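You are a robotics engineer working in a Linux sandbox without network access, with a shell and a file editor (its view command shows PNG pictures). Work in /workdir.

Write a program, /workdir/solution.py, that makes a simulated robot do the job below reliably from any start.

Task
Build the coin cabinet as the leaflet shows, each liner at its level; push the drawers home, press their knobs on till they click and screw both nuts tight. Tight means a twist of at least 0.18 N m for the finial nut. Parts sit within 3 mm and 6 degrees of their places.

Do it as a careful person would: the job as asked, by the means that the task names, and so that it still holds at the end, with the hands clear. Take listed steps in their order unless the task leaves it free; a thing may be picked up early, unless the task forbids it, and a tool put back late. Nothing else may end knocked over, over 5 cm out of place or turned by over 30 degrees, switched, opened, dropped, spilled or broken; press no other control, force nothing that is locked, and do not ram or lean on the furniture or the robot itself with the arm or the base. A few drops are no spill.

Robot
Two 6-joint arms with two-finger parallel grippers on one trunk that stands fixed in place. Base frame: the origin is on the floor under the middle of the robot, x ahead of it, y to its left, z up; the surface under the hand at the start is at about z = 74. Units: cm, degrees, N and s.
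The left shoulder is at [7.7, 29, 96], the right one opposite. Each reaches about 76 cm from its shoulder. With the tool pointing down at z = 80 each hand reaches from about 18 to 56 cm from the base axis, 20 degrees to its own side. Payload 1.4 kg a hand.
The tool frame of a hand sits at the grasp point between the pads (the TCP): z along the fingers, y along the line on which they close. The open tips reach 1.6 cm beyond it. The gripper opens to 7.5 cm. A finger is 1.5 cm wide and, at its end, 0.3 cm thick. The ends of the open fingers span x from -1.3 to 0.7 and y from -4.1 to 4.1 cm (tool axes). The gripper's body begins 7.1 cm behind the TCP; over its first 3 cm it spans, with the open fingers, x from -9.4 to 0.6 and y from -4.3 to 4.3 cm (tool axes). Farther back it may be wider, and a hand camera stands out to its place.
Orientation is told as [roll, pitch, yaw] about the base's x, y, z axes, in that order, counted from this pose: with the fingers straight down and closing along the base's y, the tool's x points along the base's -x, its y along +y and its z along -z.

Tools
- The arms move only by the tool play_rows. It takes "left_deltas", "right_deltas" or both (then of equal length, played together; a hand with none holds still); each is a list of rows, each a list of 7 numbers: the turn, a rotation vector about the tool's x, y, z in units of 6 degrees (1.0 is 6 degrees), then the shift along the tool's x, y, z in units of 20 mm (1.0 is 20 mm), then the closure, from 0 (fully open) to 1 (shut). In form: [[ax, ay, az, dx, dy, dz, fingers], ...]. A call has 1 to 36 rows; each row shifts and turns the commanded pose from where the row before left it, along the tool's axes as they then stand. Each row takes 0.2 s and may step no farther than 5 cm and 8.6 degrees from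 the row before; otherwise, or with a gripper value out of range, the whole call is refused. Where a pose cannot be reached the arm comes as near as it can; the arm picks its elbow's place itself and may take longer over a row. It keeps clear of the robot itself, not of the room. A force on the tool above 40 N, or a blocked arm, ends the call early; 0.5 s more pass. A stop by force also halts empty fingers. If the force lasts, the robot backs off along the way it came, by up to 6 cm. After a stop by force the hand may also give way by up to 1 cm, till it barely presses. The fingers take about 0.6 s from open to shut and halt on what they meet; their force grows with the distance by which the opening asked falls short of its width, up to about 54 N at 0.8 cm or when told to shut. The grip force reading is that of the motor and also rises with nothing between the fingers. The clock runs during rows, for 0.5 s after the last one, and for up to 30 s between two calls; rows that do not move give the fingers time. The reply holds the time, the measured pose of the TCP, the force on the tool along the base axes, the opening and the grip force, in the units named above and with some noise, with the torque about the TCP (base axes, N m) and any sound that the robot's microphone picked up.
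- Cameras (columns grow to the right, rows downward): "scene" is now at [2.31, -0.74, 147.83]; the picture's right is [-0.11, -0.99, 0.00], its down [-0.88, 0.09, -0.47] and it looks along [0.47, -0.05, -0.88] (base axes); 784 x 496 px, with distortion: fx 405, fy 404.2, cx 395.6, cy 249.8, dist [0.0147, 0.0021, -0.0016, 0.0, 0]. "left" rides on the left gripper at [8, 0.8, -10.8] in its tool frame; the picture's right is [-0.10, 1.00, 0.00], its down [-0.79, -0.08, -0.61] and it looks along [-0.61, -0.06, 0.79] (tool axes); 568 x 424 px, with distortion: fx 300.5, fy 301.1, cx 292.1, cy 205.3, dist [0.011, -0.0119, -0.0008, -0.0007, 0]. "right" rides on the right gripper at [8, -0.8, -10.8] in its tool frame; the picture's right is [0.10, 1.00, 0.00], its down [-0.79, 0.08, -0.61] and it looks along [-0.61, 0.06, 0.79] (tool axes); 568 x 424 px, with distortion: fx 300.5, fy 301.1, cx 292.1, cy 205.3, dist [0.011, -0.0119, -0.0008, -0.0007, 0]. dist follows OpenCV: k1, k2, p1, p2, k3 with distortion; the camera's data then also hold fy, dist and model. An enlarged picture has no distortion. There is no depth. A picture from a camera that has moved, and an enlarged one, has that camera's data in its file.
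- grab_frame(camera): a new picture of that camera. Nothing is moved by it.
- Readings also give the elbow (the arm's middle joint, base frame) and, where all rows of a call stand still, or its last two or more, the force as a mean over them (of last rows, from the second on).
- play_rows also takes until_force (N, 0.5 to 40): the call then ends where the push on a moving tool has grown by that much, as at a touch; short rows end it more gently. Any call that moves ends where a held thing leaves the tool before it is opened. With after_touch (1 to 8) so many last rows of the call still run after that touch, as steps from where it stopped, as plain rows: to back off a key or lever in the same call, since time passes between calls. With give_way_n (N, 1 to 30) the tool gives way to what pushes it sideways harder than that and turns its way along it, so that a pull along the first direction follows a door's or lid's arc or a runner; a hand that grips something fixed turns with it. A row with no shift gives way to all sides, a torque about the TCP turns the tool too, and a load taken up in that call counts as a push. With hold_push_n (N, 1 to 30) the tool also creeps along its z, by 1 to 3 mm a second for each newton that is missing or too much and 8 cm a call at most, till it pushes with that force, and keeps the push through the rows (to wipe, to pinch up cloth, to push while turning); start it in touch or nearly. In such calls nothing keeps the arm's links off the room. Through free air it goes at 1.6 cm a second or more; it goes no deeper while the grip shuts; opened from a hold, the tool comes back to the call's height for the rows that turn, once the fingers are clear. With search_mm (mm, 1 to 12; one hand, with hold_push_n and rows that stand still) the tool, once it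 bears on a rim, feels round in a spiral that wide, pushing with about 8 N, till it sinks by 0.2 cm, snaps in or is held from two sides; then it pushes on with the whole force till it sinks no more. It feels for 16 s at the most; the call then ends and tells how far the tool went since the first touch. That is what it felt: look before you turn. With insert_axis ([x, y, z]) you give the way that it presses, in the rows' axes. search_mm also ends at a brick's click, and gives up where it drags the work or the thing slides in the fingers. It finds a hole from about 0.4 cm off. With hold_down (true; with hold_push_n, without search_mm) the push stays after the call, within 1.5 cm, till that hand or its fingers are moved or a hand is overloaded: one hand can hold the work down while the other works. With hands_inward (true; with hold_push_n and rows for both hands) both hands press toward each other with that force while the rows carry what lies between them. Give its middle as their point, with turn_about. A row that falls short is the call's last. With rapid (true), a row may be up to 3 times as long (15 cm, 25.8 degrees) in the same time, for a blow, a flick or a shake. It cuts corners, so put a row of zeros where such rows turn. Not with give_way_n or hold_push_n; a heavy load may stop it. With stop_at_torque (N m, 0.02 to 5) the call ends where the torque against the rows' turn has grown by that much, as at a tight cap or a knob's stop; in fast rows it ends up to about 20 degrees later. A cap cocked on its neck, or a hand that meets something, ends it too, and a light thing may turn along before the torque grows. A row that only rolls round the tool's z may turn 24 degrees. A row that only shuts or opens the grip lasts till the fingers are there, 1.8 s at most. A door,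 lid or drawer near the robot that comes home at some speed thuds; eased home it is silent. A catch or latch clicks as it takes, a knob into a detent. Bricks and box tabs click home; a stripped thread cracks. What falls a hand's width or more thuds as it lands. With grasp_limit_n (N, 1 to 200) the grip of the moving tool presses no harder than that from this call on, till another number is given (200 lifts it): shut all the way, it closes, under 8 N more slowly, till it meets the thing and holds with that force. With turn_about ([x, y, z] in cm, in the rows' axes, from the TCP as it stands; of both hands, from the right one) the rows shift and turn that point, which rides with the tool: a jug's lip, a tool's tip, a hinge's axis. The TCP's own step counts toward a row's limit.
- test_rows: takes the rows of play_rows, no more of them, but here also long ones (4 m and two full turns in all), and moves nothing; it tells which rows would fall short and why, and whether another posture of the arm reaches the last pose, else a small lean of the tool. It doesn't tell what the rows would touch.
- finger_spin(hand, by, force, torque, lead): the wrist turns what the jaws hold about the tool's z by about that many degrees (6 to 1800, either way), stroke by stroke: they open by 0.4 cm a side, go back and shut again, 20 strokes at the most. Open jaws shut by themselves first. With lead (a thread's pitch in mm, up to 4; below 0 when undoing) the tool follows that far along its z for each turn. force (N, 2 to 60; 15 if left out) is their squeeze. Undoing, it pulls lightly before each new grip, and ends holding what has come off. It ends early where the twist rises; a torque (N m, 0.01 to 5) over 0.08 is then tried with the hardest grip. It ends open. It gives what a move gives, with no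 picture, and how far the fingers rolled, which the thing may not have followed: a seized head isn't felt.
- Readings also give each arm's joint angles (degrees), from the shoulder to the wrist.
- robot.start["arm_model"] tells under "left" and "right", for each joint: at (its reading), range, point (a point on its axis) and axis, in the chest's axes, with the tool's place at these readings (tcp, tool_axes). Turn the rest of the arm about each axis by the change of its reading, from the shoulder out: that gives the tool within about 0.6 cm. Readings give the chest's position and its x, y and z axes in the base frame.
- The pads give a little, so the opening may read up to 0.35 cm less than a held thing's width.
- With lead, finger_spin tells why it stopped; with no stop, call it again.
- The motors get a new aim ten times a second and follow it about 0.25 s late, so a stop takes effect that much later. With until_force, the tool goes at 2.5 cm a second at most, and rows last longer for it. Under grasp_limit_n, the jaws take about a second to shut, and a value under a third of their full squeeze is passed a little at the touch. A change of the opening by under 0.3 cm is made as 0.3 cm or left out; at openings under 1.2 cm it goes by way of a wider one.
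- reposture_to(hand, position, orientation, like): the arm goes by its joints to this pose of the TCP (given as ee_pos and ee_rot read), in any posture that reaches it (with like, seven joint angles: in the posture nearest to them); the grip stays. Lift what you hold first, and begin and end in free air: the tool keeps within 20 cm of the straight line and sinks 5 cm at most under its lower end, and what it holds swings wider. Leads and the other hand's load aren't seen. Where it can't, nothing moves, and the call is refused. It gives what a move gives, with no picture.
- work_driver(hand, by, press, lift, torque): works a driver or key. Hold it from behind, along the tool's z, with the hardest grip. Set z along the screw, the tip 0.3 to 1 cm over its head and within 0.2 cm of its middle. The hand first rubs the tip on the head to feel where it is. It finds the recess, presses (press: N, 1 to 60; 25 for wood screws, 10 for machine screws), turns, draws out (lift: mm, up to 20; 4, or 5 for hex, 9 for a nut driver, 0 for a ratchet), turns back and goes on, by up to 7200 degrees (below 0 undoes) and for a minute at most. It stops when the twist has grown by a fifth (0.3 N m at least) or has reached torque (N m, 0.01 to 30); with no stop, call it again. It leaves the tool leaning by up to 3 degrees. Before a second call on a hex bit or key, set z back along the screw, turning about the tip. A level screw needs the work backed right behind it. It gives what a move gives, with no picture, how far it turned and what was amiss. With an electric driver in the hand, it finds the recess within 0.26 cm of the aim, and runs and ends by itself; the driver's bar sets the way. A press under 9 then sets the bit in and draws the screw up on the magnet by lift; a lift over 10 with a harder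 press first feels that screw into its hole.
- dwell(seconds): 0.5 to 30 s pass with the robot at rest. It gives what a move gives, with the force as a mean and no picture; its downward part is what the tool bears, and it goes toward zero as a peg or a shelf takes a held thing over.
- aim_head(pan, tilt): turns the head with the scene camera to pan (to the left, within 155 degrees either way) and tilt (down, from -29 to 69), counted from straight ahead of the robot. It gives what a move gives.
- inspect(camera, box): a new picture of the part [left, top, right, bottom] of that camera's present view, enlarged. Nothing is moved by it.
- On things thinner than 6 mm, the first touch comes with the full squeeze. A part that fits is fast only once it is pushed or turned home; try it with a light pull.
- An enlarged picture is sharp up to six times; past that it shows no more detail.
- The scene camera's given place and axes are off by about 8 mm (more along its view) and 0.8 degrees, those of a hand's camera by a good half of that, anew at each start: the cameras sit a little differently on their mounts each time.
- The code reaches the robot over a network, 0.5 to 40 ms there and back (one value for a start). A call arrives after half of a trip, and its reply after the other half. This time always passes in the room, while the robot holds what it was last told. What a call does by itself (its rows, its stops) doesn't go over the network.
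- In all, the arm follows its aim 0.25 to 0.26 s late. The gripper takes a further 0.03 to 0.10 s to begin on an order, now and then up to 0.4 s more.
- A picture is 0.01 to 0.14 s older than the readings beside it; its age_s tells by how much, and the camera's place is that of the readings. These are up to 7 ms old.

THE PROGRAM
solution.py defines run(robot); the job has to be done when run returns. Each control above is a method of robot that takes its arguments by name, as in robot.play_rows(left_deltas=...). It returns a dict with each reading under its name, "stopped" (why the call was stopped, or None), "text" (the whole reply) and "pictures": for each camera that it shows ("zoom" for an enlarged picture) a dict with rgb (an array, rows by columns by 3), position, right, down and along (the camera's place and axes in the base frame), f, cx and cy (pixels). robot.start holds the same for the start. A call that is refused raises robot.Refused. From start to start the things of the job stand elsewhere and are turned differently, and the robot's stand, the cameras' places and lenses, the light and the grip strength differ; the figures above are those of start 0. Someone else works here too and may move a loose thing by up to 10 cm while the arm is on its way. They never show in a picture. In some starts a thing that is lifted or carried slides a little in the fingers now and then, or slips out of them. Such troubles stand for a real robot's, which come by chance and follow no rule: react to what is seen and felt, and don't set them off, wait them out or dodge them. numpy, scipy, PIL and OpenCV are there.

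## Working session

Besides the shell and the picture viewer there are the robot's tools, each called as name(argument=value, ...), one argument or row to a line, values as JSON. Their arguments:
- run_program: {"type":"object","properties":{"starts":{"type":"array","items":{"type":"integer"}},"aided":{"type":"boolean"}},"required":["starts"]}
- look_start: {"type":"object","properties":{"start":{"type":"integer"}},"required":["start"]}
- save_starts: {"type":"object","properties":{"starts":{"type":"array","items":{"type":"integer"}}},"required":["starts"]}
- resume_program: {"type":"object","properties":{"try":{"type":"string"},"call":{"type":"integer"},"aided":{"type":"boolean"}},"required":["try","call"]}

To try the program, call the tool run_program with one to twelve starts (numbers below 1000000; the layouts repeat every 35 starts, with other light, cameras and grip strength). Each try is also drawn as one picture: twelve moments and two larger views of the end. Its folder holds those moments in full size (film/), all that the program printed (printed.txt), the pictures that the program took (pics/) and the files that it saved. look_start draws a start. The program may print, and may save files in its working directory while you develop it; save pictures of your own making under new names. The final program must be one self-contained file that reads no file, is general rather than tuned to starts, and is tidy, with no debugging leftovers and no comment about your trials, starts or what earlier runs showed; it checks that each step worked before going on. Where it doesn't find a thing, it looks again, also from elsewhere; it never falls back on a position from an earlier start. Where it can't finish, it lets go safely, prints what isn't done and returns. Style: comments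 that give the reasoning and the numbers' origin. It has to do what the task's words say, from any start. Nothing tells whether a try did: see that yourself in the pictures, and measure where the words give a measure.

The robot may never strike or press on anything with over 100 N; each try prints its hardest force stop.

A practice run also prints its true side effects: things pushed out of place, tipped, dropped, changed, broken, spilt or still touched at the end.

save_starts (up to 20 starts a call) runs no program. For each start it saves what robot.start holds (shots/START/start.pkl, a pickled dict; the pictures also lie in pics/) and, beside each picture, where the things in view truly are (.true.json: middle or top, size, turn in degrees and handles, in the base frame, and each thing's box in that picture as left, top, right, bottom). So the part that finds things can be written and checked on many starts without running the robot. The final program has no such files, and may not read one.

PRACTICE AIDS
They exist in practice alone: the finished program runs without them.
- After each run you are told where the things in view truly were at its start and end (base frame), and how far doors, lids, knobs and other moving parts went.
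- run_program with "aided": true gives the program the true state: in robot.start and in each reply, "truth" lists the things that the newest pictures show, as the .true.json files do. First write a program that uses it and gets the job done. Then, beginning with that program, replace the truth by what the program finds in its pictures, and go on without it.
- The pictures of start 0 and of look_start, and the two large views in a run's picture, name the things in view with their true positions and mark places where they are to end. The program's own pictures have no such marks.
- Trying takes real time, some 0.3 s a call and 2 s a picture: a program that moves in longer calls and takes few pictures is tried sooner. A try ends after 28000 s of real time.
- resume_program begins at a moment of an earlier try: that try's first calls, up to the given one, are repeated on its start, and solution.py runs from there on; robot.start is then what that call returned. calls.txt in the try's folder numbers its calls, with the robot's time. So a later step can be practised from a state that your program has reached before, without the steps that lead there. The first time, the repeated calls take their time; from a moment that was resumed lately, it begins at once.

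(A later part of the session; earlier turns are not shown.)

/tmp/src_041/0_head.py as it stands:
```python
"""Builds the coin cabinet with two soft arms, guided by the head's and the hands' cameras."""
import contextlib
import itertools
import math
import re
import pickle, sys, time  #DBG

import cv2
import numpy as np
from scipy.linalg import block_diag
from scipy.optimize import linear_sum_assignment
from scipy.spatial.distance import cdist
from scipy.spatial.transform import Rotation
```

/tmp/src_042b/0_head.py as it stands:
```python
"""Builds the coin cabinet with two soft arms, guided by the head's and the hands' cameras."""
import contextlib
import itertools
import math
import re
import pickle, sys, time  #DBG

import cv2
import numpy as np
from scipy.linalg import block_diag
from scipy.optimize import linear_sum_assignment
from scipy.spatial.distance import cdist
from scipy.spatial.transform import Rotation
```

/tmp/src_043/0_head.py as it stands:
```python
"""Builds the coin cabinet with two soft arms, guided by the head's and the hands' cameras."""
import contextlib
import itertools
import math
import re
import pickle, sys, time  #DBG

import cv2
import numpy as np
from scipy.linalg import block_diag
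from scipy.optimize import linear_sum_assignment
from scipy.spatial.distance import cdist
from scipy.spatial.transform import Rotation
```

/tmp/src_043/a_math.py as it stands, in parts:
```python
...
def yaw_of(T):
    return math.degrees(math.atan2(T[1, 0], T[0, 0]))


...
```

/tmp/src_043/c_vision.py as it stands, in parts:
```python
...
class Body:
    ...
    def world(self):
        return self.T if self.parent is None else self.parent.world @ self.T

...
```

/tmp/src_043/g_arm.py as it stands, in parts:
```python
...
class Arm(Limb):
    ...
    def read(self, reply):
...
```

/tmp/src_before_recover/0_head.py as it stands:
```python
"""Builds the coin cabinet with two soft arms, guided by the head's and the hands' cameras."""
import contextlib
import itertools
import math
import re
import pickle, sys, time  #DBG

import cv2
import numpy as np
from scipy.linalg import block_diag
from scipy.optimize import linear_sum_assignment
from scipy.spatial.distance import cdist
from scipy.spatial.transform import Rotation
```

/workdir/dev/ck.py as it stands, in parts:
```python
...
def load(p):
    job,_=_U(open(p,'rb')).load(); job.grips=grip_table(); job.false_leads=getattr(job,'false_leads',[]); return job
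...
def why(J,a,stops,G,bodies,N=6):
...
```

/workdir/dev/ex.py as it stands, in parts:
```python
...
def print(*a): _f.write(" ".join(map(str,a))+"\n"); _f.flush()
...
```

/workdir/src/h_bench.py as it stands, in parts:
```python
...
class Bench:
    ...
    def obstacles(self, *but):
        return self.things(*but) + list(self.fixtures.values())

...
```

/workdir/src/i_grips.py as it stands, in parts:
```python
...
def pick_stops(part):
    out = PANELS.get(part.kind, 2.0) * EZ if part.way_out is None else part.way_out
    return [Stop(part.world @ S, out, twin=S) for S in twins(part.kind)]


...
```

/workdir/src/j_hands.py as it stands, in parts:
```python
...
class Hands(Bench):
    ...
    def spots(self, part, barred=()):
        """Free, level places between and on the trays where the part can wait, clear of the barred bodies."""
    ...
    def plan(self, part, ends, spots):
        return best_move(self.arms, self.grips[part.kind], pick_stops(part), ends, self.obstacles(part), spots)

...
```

```bash
cd /workdir; cat src/k_job.py src/y_run.py dev/prelude.py
```

```text
# ---------------------------------------------------------------------------
# The job, in the leaflet's order
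# ---------------------------------------------------------------------------
PANEL_X = 51.0      # as far out as this the fingers still close square on a panel that faces the robot
DRAGGED = spread((0.6, 0.6, 0.005), (0.03, 0.03, 2))        # the doubt in a tray that was slid along
TIGHT = 0.3         # N m; 0.18 are asked for, and the pads slip on the knurl long before the thread could strip
SLIDING = spread((0.3, 0.08, 0.02), (0.2, 0.2, 0.7))        # the doubt in a drawer on its rails
LOOSE_FIT = spread((0.08, 0.08, 0.03), (0.4, 0.4, 0.7))     # the play of a part in its seat


class Job(Hands):
    def prepare(self):
        for arm in self.arms:
            self.park(arm)
        self.turn_head(0, 58)
        self.survey(self.overview())
        log('missing', [p.name for p in self.parts if not p.found], self.order)  #DBG
        if self.order is None:
            raise Trouble('the leaflet could not be read')
        for arm, tray in zip(self.arms, self.trays.values()):
            self.get_bearings(arm, tray)
            self.park(arm)
        self.look_around(self.parts)

    def look_around(self, wanted):
        """Search for the wanted parts that the head does not find with the hands' cameras, which see behind things."""
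        for x, y in itertools.product((-6, 18), (-14, 14, -40, 40)):
            point = at(self.between, (x, y, 0))
            arm = self.left if y > 0 else self.right
            if not all(part.found for part in wanted) and not arm.held and self.watch(arm, point, distances=(20, 26)):
                self.look([arm], {})
                overview = Overview([arm.view()])
                for part in wanted:
                    if not part.found and part.kind in FACES:
                        self.search(part, overview)
                self.search_brass(overview)
                log('looked around', x, y, [p.name for p in self.parts if not p.found])  #DBG
                self.park(arm)

    def in_cabinet(self, T):
        return lambda: self.plinth.world @ T

    def site(self, x=40.0, yaw=0.0):
        """A place for the cabinet midway between the trays and clear of the leaflet.

        Facing the robot at x = 40, both hands reach over its rods and square on to its back.
        """
        T = self.between
        x = min(x, self.fixtures['leaflet'].T[0, 3] - (10.5 if yaw else 12.5))
        return flat_pose(*at(T, (x - T[0, 3], 0, 0))[:2], TABLE_Z, yaw_of(T) + yaw)

    def keep_free(self):
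        """The room that the cabinet and the way of its drawers take up at either of its sites."""
        return Body('site', slab((-18, 14), both(11), (0, 15)), self.site())

    def clear(self, zone):
        """Set the loose parts aside that lie in the zone."""
        for part in self.parts:
            if part.found and part.parent is None and part is not self.plinth:
                balls = skin(part, np.eye(4))
                if clearance(balls[None, :, :3], balls[:, 3], [zone])[0] < 0:
                    log('CLEAR', part.name)  #DBG
                    self.set_aside(part, self.spots(part, [self.keep_free()]))

    def set_plinth(self):
        site = self.site()
        self.clear(Body('site', slab(both(7.3), both(9.2), (0, 15)), site))
        seen = False
        for _ in range(5):
            for arm in self.arms:
                self.park(arm)
            seen |= self.orient_plinth()
            distance, angle = apart(self.plinth.T, site)[0], wrap(yaw_of(self.plinth.T) - yaw_of(site))
            log('plinth', seen, distance, angle)  #DBG
            if seen and distance < 1.5 and abs(angle) < 5:
                return
            if not seen and abs(angle) > 90:
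                self.plinth.T = self.plinth.T @ flat_pose(0, 0, 0, 180)
            # More than a quarter turn would cross the hands, so a larger one is made in two goes.
            self.carry_plinth(site @ flat_pose(0, 0, 0, angle / 2 if seen and abs(angle) > 105 else 0), 12.5)
        raise Trouble('the plinth does not face the front')

    def turn_cabinet(self, slack=1):
        """The hand rolls by 118 degrees at most. For its camera to pass over the cabinet when it brings a
        knob, the front has to be farther out and turned away from the right shoulder.

        Pressing on knobs may shift it; it is brought back once it is off by slack times 1.5 cm or 5 degrees.
        """
        site = self.site(45.0, -12.0)
        # The lowest drawer will need the room in front.
        zone = slab(both(7.6), both(9.5), (0, 15))
        zone.solid((-17, 0), both(6.3), (PLINTH_HEIGHT, 15))
        for _ in range(2):
            distance, angle = apart(self.plinth.T, site)
            log('cabinet', distance, angle)  #DBG
            if max(distance / 1.5, angle / 5) < slack or any(arm.held for arm in self.arms):
                return
            self.clear(Body('site', zone, site))
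            for arm in self.arms:
                self.park(arm)
            self.carry_plinth(site, ROD_TIP - 0.6)

    def need(self, part):
        """Search for the part if it has been lost."""
        if not part.found:
            for arm in self.arms:
                self.park(arm)
            self.survey(self.overview())
            self.look_around([part])
        if not part.found:
            raise Trouble(f'the {part.name} is not found')

    def fit_part(self, part, seat, host, finish=None):
        # After a mishap the part may well be in its seat.
        if (part.parent is host or not part.found) and self.find_in_seat(part, seat, host):
            return
        self.need(part)
        arm, stop = self.fetch(part, seat)
        self.put(arm, seat, stop, host, finish or self.looks_home)

    def fit_side(self, side, y):
        seat = Seat(self.in_cabinet(pose((0, y, SIDE_FOOT))), {self.plinth: NUDGED},
                    (ROD_TIP - SIDE_FOOT, PLINTH_HEIGHT - SIDE_FOOT))
        self.fit_part(side, seat, self.plinth)

    def between_sides(self, x, z):
        """The pose at the height z of the cabinet, midway between the sides as they truly stand."""
        def where():
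            left, right = (at(side.T, (x, 0, z - SIDE_FOOT)) for side in self.sides)
            return self.plinth.world @ flat_pose(*(left + right)[:2] / 2, z, math.degrees(math.atan2(right[0] - left[0], 2 * ROD_Y)))
        return where

    def carcass(self):
        return {self.plinth: NUDGED, **dict.fromkeys(self.sides, LOOSE_FIT)}

    def fit_back(self):
        mouth = self.between_sides(4.81, TOP_FOOT)
        drop = TOP_FOOT - PLINTH_HEIGHT
        self.fit_part(self.back, Seat(lambda: mouth() @ pose((0, 0, -drop)), self.carcass(), (drop, drop - 0.53)), self.plinth)

    def fit_liner(self, i):
        """The drawers are alike, so the liner goes into any that it can be brought to."""
        def seat(drawer):
            # The drawer's front stands 1.1 cm above its walls and is passed a little to the rear.
            return Seat(lambda: drawer.world @ pose(LINER_SEAT), {drawer: NUDGED}, (DRAWER_WALL - LINER_SEAT[2],),
                        air=1.45, aside=0.35 * EX)

        liner, drawers = self.liners[self.order[i]], self.drawers
        if liner.found and liner.parent is None and liner.way_out is None:
            k = next((k for k in range(i, 4) if drawers[k].found
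                      and self.plan(liner, seat(drawers[k]).stops(liner.kind), lambda: self.spots(liner))), i)
            drawers[i], drawers[k] = drawers[k], drawers[i]
        self.need(drawers[i])
        # Right before the robot's plate there is no room for the hand.
        point = at(drawers[i].world, LINER_SEAT)
        if point[0] < 30 and not any(np.isfinite(ease(arm, seat(drawers[i]).stops(liner.kind), self.grips[liner.kind],
                                                      self.obstacles(liner)).max()) for arm in self.arms):
            self.set_aside(drawers[i], [s for s in self.spots(drawers[i], [self.keep_free()]) if 30 < at(s.T, LINER_SEAT)[0] < 44])
        self.fit_part(liner, seat(drawers[i]), drawers[i])

    def fit_drawer(self, drawer, level):
        # It goes in half a centimetre high, to clear the rails' ends, and is let go where the hand has room.
        shorts = (1.5, 2.5, 3.3) if level > PLINTH_HEIGHT else (1.5, 2.5, 3.5, 4.5)
        self.fit_part(drawer, Seat(self.between_sides(DRAWER_FRONT, level + 0.5), self.carcass(), (DRAWER_LENGTH,),
                                   -EX, shorts, sink=0.5), self.plinth)

    def push_home(self, drawer, level, click=False):
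        """Push on the drawer's front, or on its knob, until it is flush with the sides and, if need be, a click is heard."""
        seat = Seat(self.between_sides(DRAWER_FRONT, level), self.carcass(), out=-EX)
        knob = next((k for k in self.knobs if k.parent is drawer), None)
        for beyond in (0.1, 0.3, 0.6, None):
            log('push home', seat.depth(drawer))  #DBG
            loose = click and not self.clicked()
            # 0.3 cm are allowed; the cameras are good to 0.1 cm.
            if seat.depth(drawer) < (0.2 if knob else 0.14) and not loose:
                return
            if beyond is None:
                raise Trouble(f'{knob.name} does not click' if loose else f'{drawer.name} does not go home')
            point = (-KNOB_LENGTH * bool(knob), 0, KNOB_HOLE)
            self.push(drawer, point, seat, beyond, SLIDING, (lambda arm: self.press(arm, knob, seat)) if loose else None)

    def choose(self, parts, i, seat):
        """Of alike parts, bring the one that is easiest to get to the seat to the place i in their list."""
        scores = {}
        for k in range(i, len(parts)):
            if parts[i].found and parts[i].parent is None and parts[k].found and max(scores.values(), default=-9) < -2:
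                move = self.plan(parts[k], seat.stops(parts[k].kind), lambda: self.spots(parts[k]))
                scores[k] = move.score if move else -np.inf
        k = max(scores, key=scores.get, default=i)
        log('choose', scores)  #DBG
        parts[i], parts[k] = parts[k], parts[i]
        return parts[i]

    def fit_knob(self, i):
        def finish(arms, seat, stop):
            arm = arms[0]
            if not self.clicked():
                # The drawer and the grip give, so a pin beside the hole feels much like one in it.
                self.see_held(arms, seat, knob.shape.corners)
                log('  pin: depth %.2f astray %.2f' % (seat.depth(knob), self.astray(arm, seat, stop.twin)), 'drawer out %.2f' % (DRAWER_FRONT - drawer.T[0, 3]))  #DBG
                if seat.depth(knob) > 0.7 * PIN_LENGTH:
                    return False
                if (ajar := DRAWER_FRONT - drawer.T[0, 3]) > 0.3:
                    arm.slide(shifted(arm.tool.T, -ajar * seat.outward()), 3)
                    drawer.T = shifted(drawer.T, ajar * EX)
                self.press(arm, knob, seat)
            if self.clicked():
                knob.move_to(seat.pose(0, stop.twin))
            return self.clicked()

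        drawer = self.drawers[i]
        seat = Seat(lambda: drawer.world @ pose((0, 0, KNOB_HOLE), rot(EY, -90)),
                    {self.plinth: NUDGED, drawer: SLIDING}, (PIN_LENGTH,), air=0.6)
        if not self.clicked() and self.knobs[i].parent is None:
            self.turn_cabinet(2)
        knob = self.choose(self.knobs, i, seat)
        if not self.clicked():
            self.fit_part(knob, seat, drawer, finish)
        knob.found, knob.parent = True, drawer
        knob.move_to(seat.where())
        self.push_home(drawer, DRAWER_LEVELS[i], click=True)

    def press(self, arm, knob, seat):
        """Press on the knob harder and harder, until it snaps in or the cabinet slides away, as it does at about 15 N."""
        point, start, inward = knob.middle, arm.tool.T[:3, 3], -seat.outward()
        for force in range(4, 21, 2):
            if self.clicked() or (arm.tool.T[:3, 3] - start) @ inward > 0.8:
                break
            # The cabinet would tip at about 0.6 N m; pressing down as well, 12 cm from its rear edge, keeps it standing.
            push = force * inward - max(0, force * (point[2] - TABLE_Z) - 60) / 12 * EZ
            # A pin that has caught on the rim comes free when it is rubbed round.
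            rub = [2.5 * rot(inward, angle) @ EZ for angle in range(0, 360, 60)] * (force >= 8)
            arm.play(arm.paced([arm.q + arm.lead(push + side, point) for side in [*rub, 0]], 3))
            log('  press', force, (arm.tool.T[:3, 3] - start) @ seat.where()[:3, :3], arm.force, arm.heard)  #DBG
        arm.relax()
        # A pin that has found its hole has 0.4 cm to go at most.
        self.plinth.T = shifted(self.plinth.T, max(0, (arm.tool.T[:3, 3] - start) @ inward - 0.4) * inward * (1, 1, 0))

    def fit_top(self):
        if self.top.found and self.top.parent is None and self.top.way_out is None:
            self.turn_cabinet(2)
        self.fit_part(self.top, Seat(self.in_cabinet(pose((0, 0, TOP_FOOT))), {self.plinth: NUDGED}, (ROD_TIP - TOP_FOOT,)),
                      self.plinth)

    def fit_nut(self, i, y):
        rest = TOP_FOOT + TOP_THICKNESS + NUT_RUN
        seat = Seat(self.in_cabinet(pose((0, y, rest))), {self.plinth: NUDGED, self.top: LOOSE_FIT}, (ROD_TIP - rest,), air=0.7)
        self.fit_part(self.choose(self.nuts, i, seat), seat, self.plinth)

    def longest_stroke(self, nut):
        """By how many degrees the nut can be turned in one stroke at most, and the arm and the grip that begin it."""
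        strokes = []
        for arm, T in itertools.product(self.arms, spinners()):
            poses = np.array([flat_pose(0, 0, 0, -angle) @ T for angle in range(0, 720, 6)])
            q, slack = arm.backward(nut.world @ poses)
            good = (slack > 4) & (arm.room(q, self.obstacles(nut), NUT_WIDTH + 1.8, wary=False) > 0.2)
            good[1:] &= np.abs(np.diff(q, axis=0)).max(1) < 20
            # The hand comes and goes at a stroke's beginning.
            starts = np.flatnonzero(arm.backward(drawn_back(nut.world @ poses[:60], 3.3))[1] > 2)
            strokes += [(6 * good[k:].argmin() - 6, arm, Grip(poses[k], NUT_WIDTH, 0, 3.3)) for k in starts]
        return max(strokes, key=lambda stroke: stroke[0], default=(0, None, None))

    def screw_tight(self, nut):
        """Run the nut down with a light grip until it bears, then tighten it slowly with the hardest."""
        def hold(angle):
            return nut.world @ flat_pose(0, 0, -NUT_PITCH * angle / 360, -angle) @ grip.T

        span, arm, grip = self.longest_stroke(nut)
        log('SCREW', arm and arm.name, span)  #DBG
        if span < 45:
            raise Trouble(f'no hand can turn the {nut.name}')
        self.park(arm.other)
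        self.close_on(arm, nut, grip, lambda: hold(0), 20)
        home, bears = TOP_FOOT + TOP_THICKNESS, False
        for _ in range(int(NUT_RUN / NUT_PITCH * 360 / span) + 8):
            angles = spaced(0, min(span, 70), 2) if bears else spaced(0, span, 8)
            felt = arm.twist(arm.reach([hold(angle) for angle in angles]), TIGHT if bears else TIGHT / 2)
            turned = wrap(-yaw_of(arm.tool.T @ inv(hold(0))) - 120) + 120
            log('  stroke', round(turned), felt, arm.torque, gap(arm.tool.T, hold(turned))[:3], arm.opening, 'z %.2f' % (nut.T[2, 3] - home))  #DBG
            arm.open_to(NUT_WIDTH + 1.6)
            nut.T[2, 3] = home if felt else max(home, nut.T[2, 3] - NUT_PITCH * turned / 360)
            arm.play(arm.reach([hold(angle) for angle in spaced(turned, 0, 8)]))
            if bears and felt:
                break
            bears = felt
            # Each grip pulls the soft arm's aim a little aside, which would add up.
            arm.aim = arm.q
            arm.settle(hold(0), within=0.1, tries=4)
            self.pinch(arm, nut, grip, 200 if bears else 20)
        else:
            raise Trouble(f'the {nut.name} does not get tight')
        arm.slide(drawn_back(arm.tool.T, grip.back))
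        around = at(nut.world, nut.shape.corners)
        seen = self.look([arm], {self.top: LOOSE_FIT, nut: spread((0.03, 0.03, 0.3), 0.3)}, around, around)
        log('  nut', seen, nut.T[:3, 3] - (0, 0, home))  #DBG
        if not seen or nut.T[2, 3] > home + 0.4:
            raise Trouble(f'the {nut.name} is not down on the top')

    def fit_board(self):
        seat = Seat(lambda: self.top.world @ pose((4.78, 0, 0.3)), {self.plinth: NUDGED, self.top: LOOSE_FIT}, (TOP_THICKNESS - 0.3,))
        self.fit_part(self.board, seat, self.top)

    @contextlib.contextmanager
    def loaded(self, tray):
        """Within this block, what stands on the tray moves with it."""
        riders = [p for p in self.parts if p.found and p.parent is None
                  and np.all(np.abs(at(inv(tray.T), p.middle)[:2]) < tray.shape.hi[0, :2])]
        for part in riders:
            part.attach(tray)
        try:
            yield
        finally:
            for part in riders:
                part.attach(None)

    def draw_near(self, tray, panel):
        """The fingers cannot close square on a panel at the far end of the reach, and askew it would jam
        in its slot. So its tray is first drawn nearer, by the panel."""
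        for _ in range(3):
            distance = panel.T[0, 3] - PANEL_X
            log('DRAW', distance)  #DBG
            if distance < 1.5 or abs(at(inv(tray.T), panel.middle)[0] - 15.2) > 1:
                return
            # The soft arm stays about a centimetre behind.
            pull = -(distance + 1) * tray.T[:3, 0]
            arm, grip = best_grip(self.arms, [Stop(panel.T, pull)], hooks(panel.kind), self.obstacles(panel))
            self.park(arm.other)
            self.close_on(arm, panel, grip, lambda: panel.T @ grip.T, 12)
            before = arm.tool.T[:3, 3]
            arm.slide(shifted(arm.tool.T, pull), 2.5)
            arm.relax()
            with self.loaded(tray):
                tray.T = shifted(tray.T, (arm.tool.T[:3, 3] - before) * (1, 1, 0))
                arm.open_to(grip.width + 2)
                arm.slide(drawn_back(arm.tool.T, 3.5))
                if not self.look([arm], {tray: DRAGGED}, at(tray.T, tray.shape.corners)):
                    raise Trouble(f'the {tray.name} is not seen')

    def put_back(self, tray):
        """Push a tray that was drawn near back to its place, by the holder of the panel."""
        point = (14.38, 0, 2.3) if tray.kind == 'left tray' else (14.3, -5.6, 1.4)
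        for _ in range(3):
            distance = (self.homes[tray] - tray.T)[:3, 3] @ tray.T[:3, 0]
            log('tray off', gap(tray.T, self.homes[tray]) * (1, 1, 1, 57, 57, 57))  #DBG
            if distance < 1.5:
                return
            home = tray.T @ pose((distance, 0, 0))
            with self.loaded(tray):
                self.push(tray, point, Seat(lambda: home, out=-EX), 0, DRAGGED)

    def steps(self):
        steps = [('survey', self.prepare), ('plinth', self.set_plinth),
                 ('draw left', lambda: self.draw_near(self.trays['left tray'], self.back)),
                 ('left side', lambda: self.fit_side(self.sides[0], ROD_Y)),
                 ('right side', lambda: self.fit_side(self.sides[1], -ROD_Y)),
                 ('back', self.fit_back), ('left tray', lambda: self.put_back(self.trays['left tray'])),
                 ('turn', self.turn_cabinet)]
        for i, level in enumerate(DRAWER_LEVELS):
            steps += [(f'liner {i + 1}', lambda i=i: self.fit_liner(i)),
                      (f'drawer {i + 1}', lambda i=i, z=level: self.fit_drawer(self.drawers[i], z)),
                      (f'push {i + 1}', lambda i=i, z=level: self.push_home(self.drawers[i], z))]
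        steps += [(f'knob {i + 1}', lambda i=i: self.fit_knob(i)) for i in range(4)]
        tray = self.trays['right tray']
        steps += [('top', self.fit_top), ('draw right', lambda: self.draw_near(tray, self.board))]
        for i, y in enumerate(both(ROD_Y)):
            steps += [(f'nut {i + 1}', lambda i=i, y=y: self.fit_nut(i, y)),
                      (f'screw {i + 1}', lambda i=i: self.screw_tight(self.nuts[i]))]
        steps += [('board', self.fit_board), ('right tray', lambda: self.put_back(tray)), ('check', self.check_drawers)]
        return steps

    def check_drawers(self):
        """The work on the cabinet may have shaken a drawer out."""
        for arm in self.arms:
            self.park(arm)
        front = at(self.plinth.T, corners((DRAWER_FRONT - 2, -7, 0), (DRAWER_FRONT, 7, TOP_FOOT)))
        arms = [self.right] * self.watch(self.right, front.mean(0), self.drawers, distances=(11, 16), outward=-self.plinth.T[:3, 0])
        if not self.look(arms, {**self.carcass(), **dict.fromkeys(self.drawers, SLIDING)}, front):
            raise Trouble('the drawers are not seen')
        for drawer, level in zip(self.drawers, DRAWER_LEVELS):
            self.push_home(drawer, level)

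    def stand_by(self, arm):
        """Take a hand out of the head's view. What it holds stays upright."""
        if not arm.held:
            # The fingers may still be round something.
            arm.open_to(min(FULL_OPENING, arm.opening + 1.4))
            if arm.room(arm.q[None], self.obstacles(), arm.opening, wary=False)[0] < 1:
                with contextlib.suppress(Trouble):
                    arm.slide(drawn_back(arm.tool.T, 3.3))
            return self.park(arm)
        q, slack = arm.backward(np.array([pose((x, arm.side * y, z), rot(EZ, yaw) @ arm.tool.T[:3, :3]) for x, y, z, yaw
                                          in itertools.product((24, 30, 36), (28, 36), (100, 105), range(0, 360, 20))]))
        for k in np.argsort(np.abs(q - arm.q) @ JOINT_REACH + 1000 * (slack < 3))[:3]:
            if slack[k] >= 3 and self.travel(arm, q[k], must=False):
                return None

    def unload(self, arm):
        """Set down what the hand holds, if there is a place for it."""
        if arm.held and (spot := self.best_stop(arm, self.spots(arm.held))):
            self.set_down(arm, spot)

    def abandon(self, arm):
        """What the hand could not set down in a free place is lowered until it bears on something."""
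        if arm.held:
            drop = at(arm.held.world, arm.held.shape.corners)[:, 2].min() - TABLE_Z
            way, slack = arm.backward(np.array(line(arm.tool.T, shifted(arm.tool.T, -drop * EZ))))
            with contextlib.suppress(Trouble):
                arm.play(arm.paced(way[np.minimum.accumulate(slack) > 0], 2), until_force=10)
            self.let_go(arm, None)

    def recover(self, failures):
        """Free the hands and take stock, since things may have slipped or been moved."""
        for arm in self.arms:
            arm.relax()
            if arm.held:
                with contextlib.suppress(Trouble):
                    self.check_grip(arm)
            # A fresh grip may do better, but the thin panels would not stand on their own.
            if failures > 1 and arm.held and arm.held.kind not in ('back', 'board'):
                self.unload(arm)
        for arm in sorted(self.arms, key=lambda a: a.held is not None):
            self.stand_by(arm)
        if self.between is not None:
            self.survey(self.overview())

    def attempt(self, name, step):
        """Try a step up to ten times. Returns whether it was done."""
        for arm in self.arms:
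            arm.taboos, arm.heard = [], ''
        for failures in range(10):
            try:
                if failures:
                    self.recover(failures)
                step()
                return True
            except (Trouble, self.robot.Refused, ValueError) as trouble:
                print(f'{name}: {trouble}')
                for arm in self.arms:
                    arm.taboos.append(arm.q)
                log('TROUBLE', name, trouble, '' if isinstance(trouble, Trouble) else traceback.format_exc())  #DBG
        return False

    def finish(self):
        """Leave the hands empty and clear, and the trays in their places."""
        for action, things in ((self.unload, self.arms), (self.abandon, self.arms), (self.put_back, self.homes), (self.stand_by, self.arms)):
            for thing in things:
                with contextlib.suppress(Trouble, self.robot.Refused):
                    action(thing)
def run(robot):
    job, resume = dev_job(robot)
    for name, step in job.steps():
        if resume and name != resume:
            continue
        resume = None
        checkpoint(job, name)
        if name == STOP:
            return
        try:
            if not job.attempt(name, step):
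                print('not done:', name)
                break
        except Exception:
            log(traceback.format_exc())
            print('failed at', name, traceback.format_exc()[-200:])
            return
    else:
        print('all done')
    checkpoint(job, 'end')
    job.finish()
import os, traceback, glob, copy
np.set_printoptions(precision=2, suppress=True, linewidth=200)
_log = open('dbg.txt', 'w'); _t0 = time.time(); _snaps = [0]
def log(*a):
    _log.write(' '.join(map(str, a)) + '\n'); _log.flush()
def _draw(view, bodies, blockers):
    im = view.rgb[..., ::-1].copy(); im[view.usable == 0] = im[view.usable == 0] // 4 * 3 + np.uint8([40, 0, 0])
    for b in bodies:
        t = Trace(view, b, blockers, 4)
        if not t.count: continue
        way, w = t.match(1.0)
        for p, a, c in zip(t.pixels, way, w):
            cv2.circle(im, tuple(int(v) for v in np.rint(p * 16)), 12, (0, 255, 0) if abs(a) < 1.2 and c > 0.15 else (255, 0, 255), -1, cv2.LINE_AA, 4)
    return im
def snap(views, seen, things):
    _snaps[0] += 1
    if SNAPS:
        os.makedirs('s', exist_ok=True)
        ims = [_draw(v, seen, things) for v in views]; h = max(i.shape[0] for i in ims)
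        cv2.imwrite('s/%03d.jpg' % _snaps[0], np.hstack([np.pad(i, ((0, h - i.shape[0]), (0, 0), (0, 0))) for i in ims]), [1, 88])
    return '#%d c%d' % (_snaps[0], _R.calls)
class Counted:
    def __init__(s, robot): s.r = robot; s.calls = 0; s.start = robot.start; s.Refused = robot.Refused; s.last = None
    def __getattr__(s, name):
        f = getattr(s.r, name)
        def call(**k):
            out = f(**k); s.calls += 1
            if name not in ('grab_frame', 'inspect'):
                s.last = out
                extra = {n: v for n, v in out.items() if n not in s.start and not n.endswith('mean force') and n not in ('truth',) and 'joints allow' not in n and n != 'stops so far'}
                if out['stopped'] or extra: log('      REPLY', name, out['stopped'], extra)
            return out
        return call
class _P(pickle.Pickler):
    def persistent_id(s, o):
        if isinstance(o, Counted): return 'robot'
        for k, v in SHAPES.items():
            if o is v: return 'shape ' + k
        if isinstance(o, Body) or isinstance(o, Shape) or isinstance(o, Limb) or isinstance(o, View) or isinstance(o, Bench): pass
    def reducer_override(s, o):
        if isinstance(o, type) and globals().get(o.__name__) is o and o.__module__ == __name__: return _cls, (o.__name__,)
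        if isinstance(o, View): return _view, (cv2.imencode('.jpg', o.rgb, [1, 97])[1], cv2.imencode('.png', o.usable)[1]), {k: v for k, v in o.__dict__.items() if k not in ('rgb', 'tone', 'usable')}
        return NotImplemented
import types
_m = types.ModuleType('_devmod'); sys.modules['_devmod'] = _m
def _cls(name): return globals()[name]
_cls.__module__ = '_devmod'; _m._cls = _cls
def _view(rgb, usable):
    v = View.__new__(View); v.rgb = cv2.imdecode(rgb, 1); v.usable = cv2.imdecode(usable, 0)
    v.tone = np.log(cv2.GaussianBlur(v.rgb.astype(np.float32), (0, 0), 0.7) + 25.0); return v
_view.__module__ = '_devmod'; _m._view = _view
def dump(job, *args):
    if SNAPS:
        os.makedirs('s', exist_ok=True); keep = job.grips; job.grips = None
        _P(open('s/%03d.pkl' % (_snaps[0] + 1), 'wb')).dump((job, args)); job.grips = keep
class _U(pickle.Unpickler):
    def persistent_load(s, k): return _R if k == 'robot' else SHAPES[k[6:]]
def checkpoint(job, name):
    keep = job.grips, getattr(job, 'views', None); job.grips = job.views = None
    _P(open('ck_%s.pkl' % name.replace(' ', '_'), 'wb')).dump((job, _R.calls))
    job.grips, job.views = keep
    log('=== CHECKPOINT', name, 'call', _R.calls, 'real %.0f' % (time.time() - _t0), 't', _R.last and _R.last['t'])
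def dev_job(robot):
    global _R
    _R = Counted(robot)
    if not RESUME: return Job(_R), None
    job, _R.calls = _U(open(RESUME, 'rb')).load(); job.grips = grip_table()
    job.fixtures['wall'].shape = slab(both(70), (-60, -32), (0, 100))
    for a in job.arms:
        a.heard = ''; a.taboos = []; a.shyness = getattr(a, 'shyness', 0.0)
    job.fixtures['plate'].shape = slab(*PLATE); job.false_leads = getattr(job, 'false_leads', [])
    if not hasattr(job, 'homes'):
        job.note_trays()
        for h, t in zip(job.holders, job.trays.values()): h.T, h.parent = np.eye(4), t
    return job, RESTEP or os.path.basename(RESUME)[3:-4].replace('_', ' ')
```

```bash
cd /workdir; for s in 0 1 3 4; do echo "== $s"; grep -n "DROPPED\|NUT \|TROUBLE" runs/044_start$s/dbg.txt | cut -c1-150 | awk '!seen[substr($0, index($0,":"))]++' | head -20; done; ls runs/044_start0; cat dev/t4.py; cat dev/ck.py
```

```text
== 0
99:DROPPED green liner over orange liner [ 30.99 -31.63  80.66]
201:DROPPED red liner over drawer 3 [43.91 18.35 81.15]
312:DROPPED blue liner over top [ 52.44 -24.8   82.  ]
345:TROUBLE liner 2 no hand can bring the blue liner to its place 
500:NUT [ 0.01 -0.    1.  ]
501:TROUBLE nut 0 no hand can bring the nut 1 to its place 
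646:NUT [ 0.01 -0.01  1.  ]
675:DROPPED nut 2 over right tray [ 35.3  -33.78  81.  ]
698:NUT [ 0.29 -0.48 -0.83]
699:TROUBLE nut 1 no hand can bring the nut 2 to its place 
716:NUT [ 0.3  -0.47 -0.83]
734:NUT [ 0.31 -0.47 -0.83]
752:NUT [ 0.31 -0.46 -0.83]
== 1
98:DROPPED green liner over blue liner [ 42.38 -38.21  80.61]
207:DROPPED red liner over drawer 4 [50.8  41.11 81.32]
445:TROUBLE drop the blue liner is not where or as it was
450:TROUBLE liner 2 the blue liner is not where or as it was 
541:NUT [ 0.7  -0.51 -0.5 ]
542:TROUBLE nut 0 no hand can bring the nut 1 to its place 
562:NUT [ 0.7  -0.52 -0.5 ]
581:NUT [ 0.7  -0.52 -0.49]
639:NUT [ 0.7  -0.52 -0.48]
678:NUT [ 0.7  -0.53 -0.48]
697:NUT [ 0.71 -0.53 -0.47]
726:DROPPED nut 2 over right tray [ 51.52 -31.27  81.02]
750:NUT [-0. -0.  1.]
== 3
107:DROPPED green liner over top [ 56.44 -24.55  82.05]
143:TROUBLE liner 0 no hand can bring the green liner to its place 
275:DROPPED red liner over drawer 3 [44.94 13.38 81.2 ]
358:DROPPED blue liner over top [ 56.42 -21.48  82.02]
392:TROUBLE liner 2 no hand can bring the blue liner to its place 
527:NUT [ 0.64 -0.57 -0.51]
528:TROUBLE nut 0 no hand can bring the nut 1 to its place 
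548:NUT [ 0.65 -0.57 -0.51]
644:NUT [ 0.65 -0.57 -0.5 ]
713:DROPPED nut 2 over right tray [ 47.08 -33.38  81.02]
737:NUT [-0.  0.  1.]
== 4
100:DROPPED green liner over blue liner [ 39.61 -18.18  80.69]
237:DROPPED red liner over drawer 2 [32.85 49.06 81.2 ]
346:DROPPED blue liner over top [50.87 -9.35 82.08]
515:DROPPED nut 1 over right tray [ 44.47 -13.66  81.08]
606:TROUBLE nut 0 the nut 1 is not found 
676:NUT [ 0.54 -0.65 -0.53]
677:TROUBLE nut 0 no hand can bring the nut 1 to its place 
751:NUT [ 0.56 -0.64 -0.53]
1604:TROUBLE drop the nut 2 is not where or as it was
1605:NUT [ 0.5  -0.87 -0.  ]
1606:TROUBLE nut 1 no hand can bring the nut 2 to its place 
1719:TROUBLE nut 1 the nut 2 is not found 
1790:NUT [ 0.53 -0.66 -0.53]
2412:NUT [ 0.51 -0.68 -0.53]
2517:NUT [ 1.   -0.08 -0.  ]
calls.txt
ck_drop_0.pkl
ck_drop_1.pkl
ck_drop_2.pkl
ck_dropn_0.pkl
ck_dropn_1.pkl
ck_end.pkl
dbg.txt
film
film.png
pics
printed.txt
s
solution.py
# why is there no move?  usage: t4.py run ck part
exec(open('/workdir/dev/ck.py').read())
run,ck,name=sys.argv[1:4]; J=load(f'runs/{run}/ck_{ck}.pkl')
for a in J.arms: a.taboos=[]
for p in J.parts+list(J.trays.values()): print(p.name,p.found,p.parent and p.parent.name,p.world[:3,3],p.world[:3,2].round(1) if p.kind=='knob' else round(yaw_of(p.world)))
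p=next(p for p in J.parts if p.name==name); G=J.grips[p.kind]
for a in J.arms:
    s0=ease(a,pick_stops(p),G); s1=ease(a,pick_stops(p),G,J.obstacles(p)); print(a.name,np.isfinite(s0).sum(),s0.max(),np.isfinite(s1).sum(),s1.max())
    stops=pick_stops(p)
    for i,j in np.array(np.unravel_index(np.argsort(-s0.ravel())[:int(os.environ.get('N',8))],s0.shape)).T:
        if np.isfinite(s0[i,j]):
            T=stops[i].T@G[j].T; Ts=[drawn_back(T,G[j].back*k) for k in (0,.5,1)]+[shifted(T,stops[i].out)]; q=a.backward(np.array(Ts))[0]
            tr=clearance(placed(GUARD_BALLS,a.forward(q)[1]),GUARD_BALLS[:,3],[TRUNK]).min()
            k=TRUNK.shape; TRUNK.shape=slab((0,1),(0,1),(0,1))
            r={b.name:round(float(a.room(q,[b],G[j].width+.8,wary=False).min()),2) for b in J.obstacles(p)}; TRUNK.shape=k
            print('  ',round(s0[i,j],1),'z',T[:3,2],'x',T[:3,0],'trunk %.2f'%tr,{k:v for k,v in r.items() if v<0.1})
# offline: load a checkpoint.  usage: exec(open('dev/ck.py').read()); J=load('runs/..../ck_x.pkl')
import glob,os,sys
exec(open('/workdir/src/0_head.py').read())
RESUME='';STOP='';SNAPS=0
os.makedirs('/tmp/ck',exist_ok=True); os.chdir('/tmp/ck')
exec(open('/workdir/dev/prelude.py').read()); os.chdir('/workdir')
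for f in sorted(glob.glob('/workdir/src/[a-z]*.py')): exec(compile(open(f).read(),f,'exec'))
def log(*a): print(*a)
class _R: calls=0
def load(p):
    job,_=_U(open(p,'rb')).load(); job.grips=grip_table(); job.false_leads=getattr(job,'false_leads',[]); return job
def look(p):
    job,(arms,views,focus)=_U(open(p,'rb')).load(); job.false_leads=getattr(job,'false_leads',[]); return job,arms,views,focus
def show(views,bodies,things,sc=1,name='a'):
    ims=[_draw(v,bodies,things) for v in views]; h=max(i.shape[0] for i in ims)
    cv2.imwrite(f'/workdir/v/{name}.jpg',cv2.resize(np.hstack([np.pad(i,((0,h-i.shape[0]),(0,0),(0,0))) for i in ims]),None,fx=sc,fy=sc,interpolation=cv2.INTER_AREA),[1,92])
D=np.array((1,1,1,57.3,57.3,57.3))
import json
def pic(path):
    d=json.load(open(path[:-4]+'.json')); d=d.get('camera',d) if isinstance(d.get('camera'),dict) else d
    d['rgb']=cv2.imread(path)[...,::-1].copy(); return d
def pics(run,kind=''): return sorted(glob.glob(f'/workdir/runs/{run}/pics/*{kind}.png'),key=lambda f:int(os.path.basename(f).split('_')[0]))
def why(J,a,stops,G,bodies,N=6):
    s0=ease(a,stops,G); s1=ease(a,stops,G,bodies); print(a.name,'joints ok',np.isfinite(s0).sum(),'%.1f'%s0.max(),'room ok',np.isfinite(s1).sum(),'%.1f'%s1.max()); out=[]
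    for i,j in np.array(np.unravel_index(np.argsort(-s0.ravel())[:150],s0.shape)).T:
        if np.isfinite(s0[i,j]):
            T=stops[i].T@G[j].T; Ts=[drawn_back(T,G[j].back*k) for k in (0,.5,1)]+[shifted(T,stops[i].out*k) for k in (.5,1)]; q=a.backward(np.array(Ts))[0]
            out.append((a.room(q,bodies,G[j].width+.8,wary=False).min(),i,j,q,T))
    for room,i,j,q,T in sorted(out,key=lambda e:-e[0])[:N]:
        tr=clearance(placed(GUARD_BALLS,a.forward(q)[1]),GUARD_BALLS[:,3],[TRUNK]).min()
        k=TRUNK.shape; TRUNK.shape=slab((0,1),(0,1),(0,1))
        r={b.name:round(float(a.room(q,[b],G[j].width+.8,wary=False).min()),2) for b in bodies}; TRUNK.shape=k
        print('  ',round(s0[i,j],1),'g%d'%j,'z',T[:3,2],'x',T[:3,0],'trunk %.2f'%tr,q[0].round(),{k:v for k,v in r.items() if v<0.2})
def kseat(J,i):
    d=J.drawers[i]; return Seat(lambda: d.world @ pose((0, 0, KNOB_HOLE), rot(EY, -90)),{}, (PIN_LENGTH,), air=0.6)
def snaps(run,a,b):
    L=open(f'/workdir/runs/{run}/dbg.txt').read().split('=== CHECKPOINT '); import re as _re
    on=False; out=[]
    for blk in L:
        if blk.startswith(b+' call'): break
        on=on or blk.startswith(a+' call')
        if on: out+=[int(x) for x in _re.findall(r'look #(\d+)',blk)]
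    return out
def redo(run,n):
    global log,snap,dump
    J,arms,views,focus=look(f'/workdir/runs/{run}/s/{n:03d}.pkl'); J.views=views; k=log; log=lambda *a:None
    J.ok=J.measure(arms,focus); log=k; return J,arms,views,focus
def rectify(v,T,ys,zs,ppc=50):
    Y,Z=np.meshgrid(np.arange(ys[1],ys[0],-1/ppc),np.arange(zs[1],zs[0],-1/ppc)); px=v.project(at(T,np.dstack([0*Y,Y,Z])))[0]
    return v.sample(v.rgb,px)[...,::-1]
```

```bash
cd /workdir; cat > dev/t10.py <<'E'
# why no pick: t10.py run ck part
exec(open('/workdir/dev/ck.py').read())
for spec in sys.argv[1:]:
    run,ck,name=spec.split(','); J=load(f'runs/{run}/ck_{ck}.pkl')
    for a in J.arms: a.taboos=[]
    p=next(p for p in J.parts if p.name==name); G=J.grips[p.kind]
    print('==',spec,p.found,p.world[:3,3],'z',p.world[:3,2],'yaw',round(yaw_of(p.world)))
    for a in J.arms: why(J,a,pick_stops(p),G,J.obstacles(p),3)
    m=J.plan(p,J.spots(p),list); print('  aside', m and (m.arm.name,round(m.score,1)))
E
python3 dev/t10.py "044_start0,dropn_0,blue liner" "044_start0,dropn_1,nut 1" "044_start0,end,nut 2" "044_start1,dropn_1,nut 1" "044_start3,dropn_1,nut 1" "044_start4,end,nut 1" "044_start4,end,nut 2"
```

```text
== 044_start0,dropn_0,blue liner True [ 53.08 -26.98  74.79] z [-0. -0.  1.] yaw 145
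left joints ok 0 -inf room ok 0 -inf
right joints ok 24 -0.0 room ok 0 -inf
   -0.2 g23 z [ 0.  0. -1.] x [-0.82  0.58  0.  ] trunk 1.30 [ 0. 65. 52. 62.  1. 34.] {'right tray': 0.08, 'top': -0.65}
   -0.2 g24 z [ 0.  0. -1.] x [-0.82  0.58  0.  ] trunk 1.30 [ 0. 65. 52. 62.  1. 34.] {'right tray': 0.08, 'top': -0.65}
   -0.1 g7 z [ 0.  0. -1.] x [-0.58 -0.82 -0.  ] trunk 1.30 [  7.  63.  56.  61.   1. -49.] {'right tray': 0.08, 'top': -0.68}
  aside None
== 044_start0,dropn_1,nut 1 True [ 71.75 -40.08  73.72] z [ 0.01 -0.01  1.  ] yaw 2
left joints ok 0 -inf room ok 0 -inf
right joints ok 36 -0.0 room ok 0 -inf
   -0.9 g0 z [ 0.7   0.03 -0.72] x [-0.72 -0.02 -0.7 ] trunk 1.30 [-11.  78.  39.  19.  10. -11.] {'board': -0.34, 'table': 0.17}
   -0.9 g9 z [ 0.7   0.03 -0.72] x [-0.72 -0.02 -0.7 ] trunk 1.30 [-11.  78.  39.  19.  10. -11.] {'board': -0.34, 'table': 0.17}
   -0.7 g9 z [ 0.68 -0.15 -0.72] x [-0.7   0.16 -0.7 ] trunk 1.30 [-9. 77. 41. 18. -2.  1.] {'board': -0.54, 'table': 0.18}
  aside None
== 044_start0,end,nut 2 True [ 34.52 -33.81  76.98] z [ 0.3  -0.47 -0.83] yaw -57
left joints ok 29 -0.0 room ok 1 -5.2
   -0.8 g26 z [ 0.01 -0.82 -0.58] x [ 0.59  0.47 -0.66] trunk 1.30 [-63.  80.  39.  10. -22.  50.] {'right tray': -0.2}
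   -0.3 g26 z [ 0.12 -0.85 -0.52] x [ 0.39  0.52 -0.76] trunk 1.30 [-64.  76.  49.  -2. -16.  34.] {'right tray': -0.98, 'table': -0.12}
   -0.4 g26 z [ 0.67 -0.58 -0.47] x [-0.55  0.05 -0.83] trunk 1.30 [-70.  78.  46.  -2.  25. -36.] {'right tray': 0.15, 'table': -1.3, 'mast': -1.35}
right joints ok 142 -0.0 room ok 86 -0.1
   -0.0 g27 z [ 0.04 -0.06 -1.  ] x [-0.54  0.84 -0.07] trunk 1.30 [-13.  25. 125.  27.  -2.  42.] {}
   -0.0 g25 z [-0.1   0.16 -0.98] x [-0.53  0.83  0.19] trunk 1.30 [-18.  35. 112.  41.   8.  37.] {}
   -0.0 g29 z [ 0.18 -0.28 -0.95] x [-0.51  0.8  -0.33] trunk 1.30 [ -6.  18. 136.  13. -14.  48.] {}
  aside ('right', np.float64(-1.9))
== 044_start1,dropn_1,nut 1 True [ 56.69 -40.23  76.93] z [ 0.71 -0.53 -0.47] yaw -37
left joints ok 0 -inf room ok 0 -inf
right joints ok 112 -0.0 room ok 25 -0.0
   -0.0 g25 z [ 0.23 -0.17 -0.96] x [-0.77  0.57 -0.29] trunk 1.30 [-12.  58.  64.  41.  -8.  28.] {}
   -0.0 g27 z [ 0.42 -0.32 -0.85] x [-0.68  0.51 -0.53] trunk 1.30 [-10.  47.  89.  13. -15.  28.] {}
   -0.0 g29 z [ 0.58 -0.44 -0.68] x [-0.55  0.41 -0.73] trunk 1.30 [ -7.  43. 107. -14. -22.  26.] {}
  aside ('right', np.float64(-1.8))
== 044_start3,dropn_1,nut 1 True [ 49.75 -41.77  76.78] z [ 0.65 -0.57 -0.5 ] yaw -41
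left joints ok 0 -inf room ok 0 -inf
right joints ok 116 -0.0 room ok 21 -0.1
   -0.5 g23 z [-0.  0. -1.] x [-0.75  0.66  0.  ] trunk 1.30 [-16.  67.  47.  66.  -1.  24.] {}
   -0.0 g25 z [ 0.19 -0.17 -0.97] x [-0.73  0.64 -0.26] trunk 1.30 [-14.  51.  79.  38.  -7.  25.] {}
   -0.0 g27 z [ 0.37 -0.33 -0.87] x [-0.65  0.57 -0.5 ] trunk 1.30 [-11.  41. 100.  13. -15.  26.] {}
  aside ('right', np.float64(-1.8))
== 044_start4,end,nut 1 True [ 52.75 -18.38  77.05] z [ 0.26 -0.1  -0.96] yaw -21
left joints ok 24 -0.0 room ok 0 -inf
   -0.0 g24 z [ 0.46 -0.71 -0.54] x [-0.08  0.57 -0.82] trunk 1.30 [-45.  70.  61.  -9. -11.  21.] {'right tray': -1.13, 'top': -1.19, 'table': -0.23}
   -1.8 g24 z [ 0.11 -0.77 -0.63] x [ 0.27  0.63 -0.73] trunk 1.30 [-41.  82.  30.  24. -31.  50.] {'right tray': 0.07, 'top': -1.21}
   -0.0 g24 z [ 0.61 -0.61 -0.51] x [-0.24  0.47 -0.85] trunk 1.30 [-47.  69.  64. -14.   2.   9.] {'right tray': -1.81, 'table': -0.9}
right joints ok 121 -0.0 room ok 81 -0.1
   -0.6 g29 z [ 0.02 -0.   -1.  ] x [-0.93  0.36 -0.02] trunk 1.30 [12. 69. 45. 64. -2. 27.] {}
   -0.0 g30 z [ 0.26 -0.1  -0.96] x [-0.9   0.34 -0.28] trunk 1.30 [ 15.  53.  76.  37. -10.  29.] {}
   -0.0 g31 z [ 0.26 -0.1  -0.96] x [-0.9   0.34 -0.28] trunk 1.30 [ 15.  53.  76.  37. -10.  29.] {}
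  aside ('right', np.float64(-5.2))
== 044_start4,end,nut 2 True [ 42.85 -14.42  76.06] z [ 1.   -0.08 -0.  ] yaw 3
left joints ok 88 -0.0 room ok 5 -0.6
   -1.9 g23 z [ 0.5  -0.04 -0.87] x [-0.86  0.07 -0.5 ] trunk 1.30 [-54.  76.  32.  51.  21. -45.] {}
   -0.0 g25 z [ 0.7  -0.05 -0.71] x [-0.71  0.05 -0.71] trunk 1.30 [-57.  63.  63.  22.  34. -43.] {}
   -1.5 g21 z [ 0.24 -0.27 -0.93] x [-0.97  0.01 -0.25] trunk 1.30 [-47.  74.  35.  49.  -1. -44.] {'right tray': -0.03}
right joints ok 53 -0.0 room ok 14 -0.2
   -0.0 g19 z [-0. -0. -1.] x [-1.    0.08  0.  ] trunk 1.30 [21. 50. 81. 47. -1. 19.] {}
   -0.0 g21 z [ 0.26 -0.02 -0.97] x [-0.96  0.07 -0.26] trunk 1.30 [ 24.  39. 102.  24.  -8.  21.] {}
   -0.5 g17 z [-0.26  0.02 -0.97] x [-0.96  0.07  0.26] trunk 1.30 [19. 67. 53. 72.  4. 17.] {}
  aside ('right', np.float64(-2.0))
```

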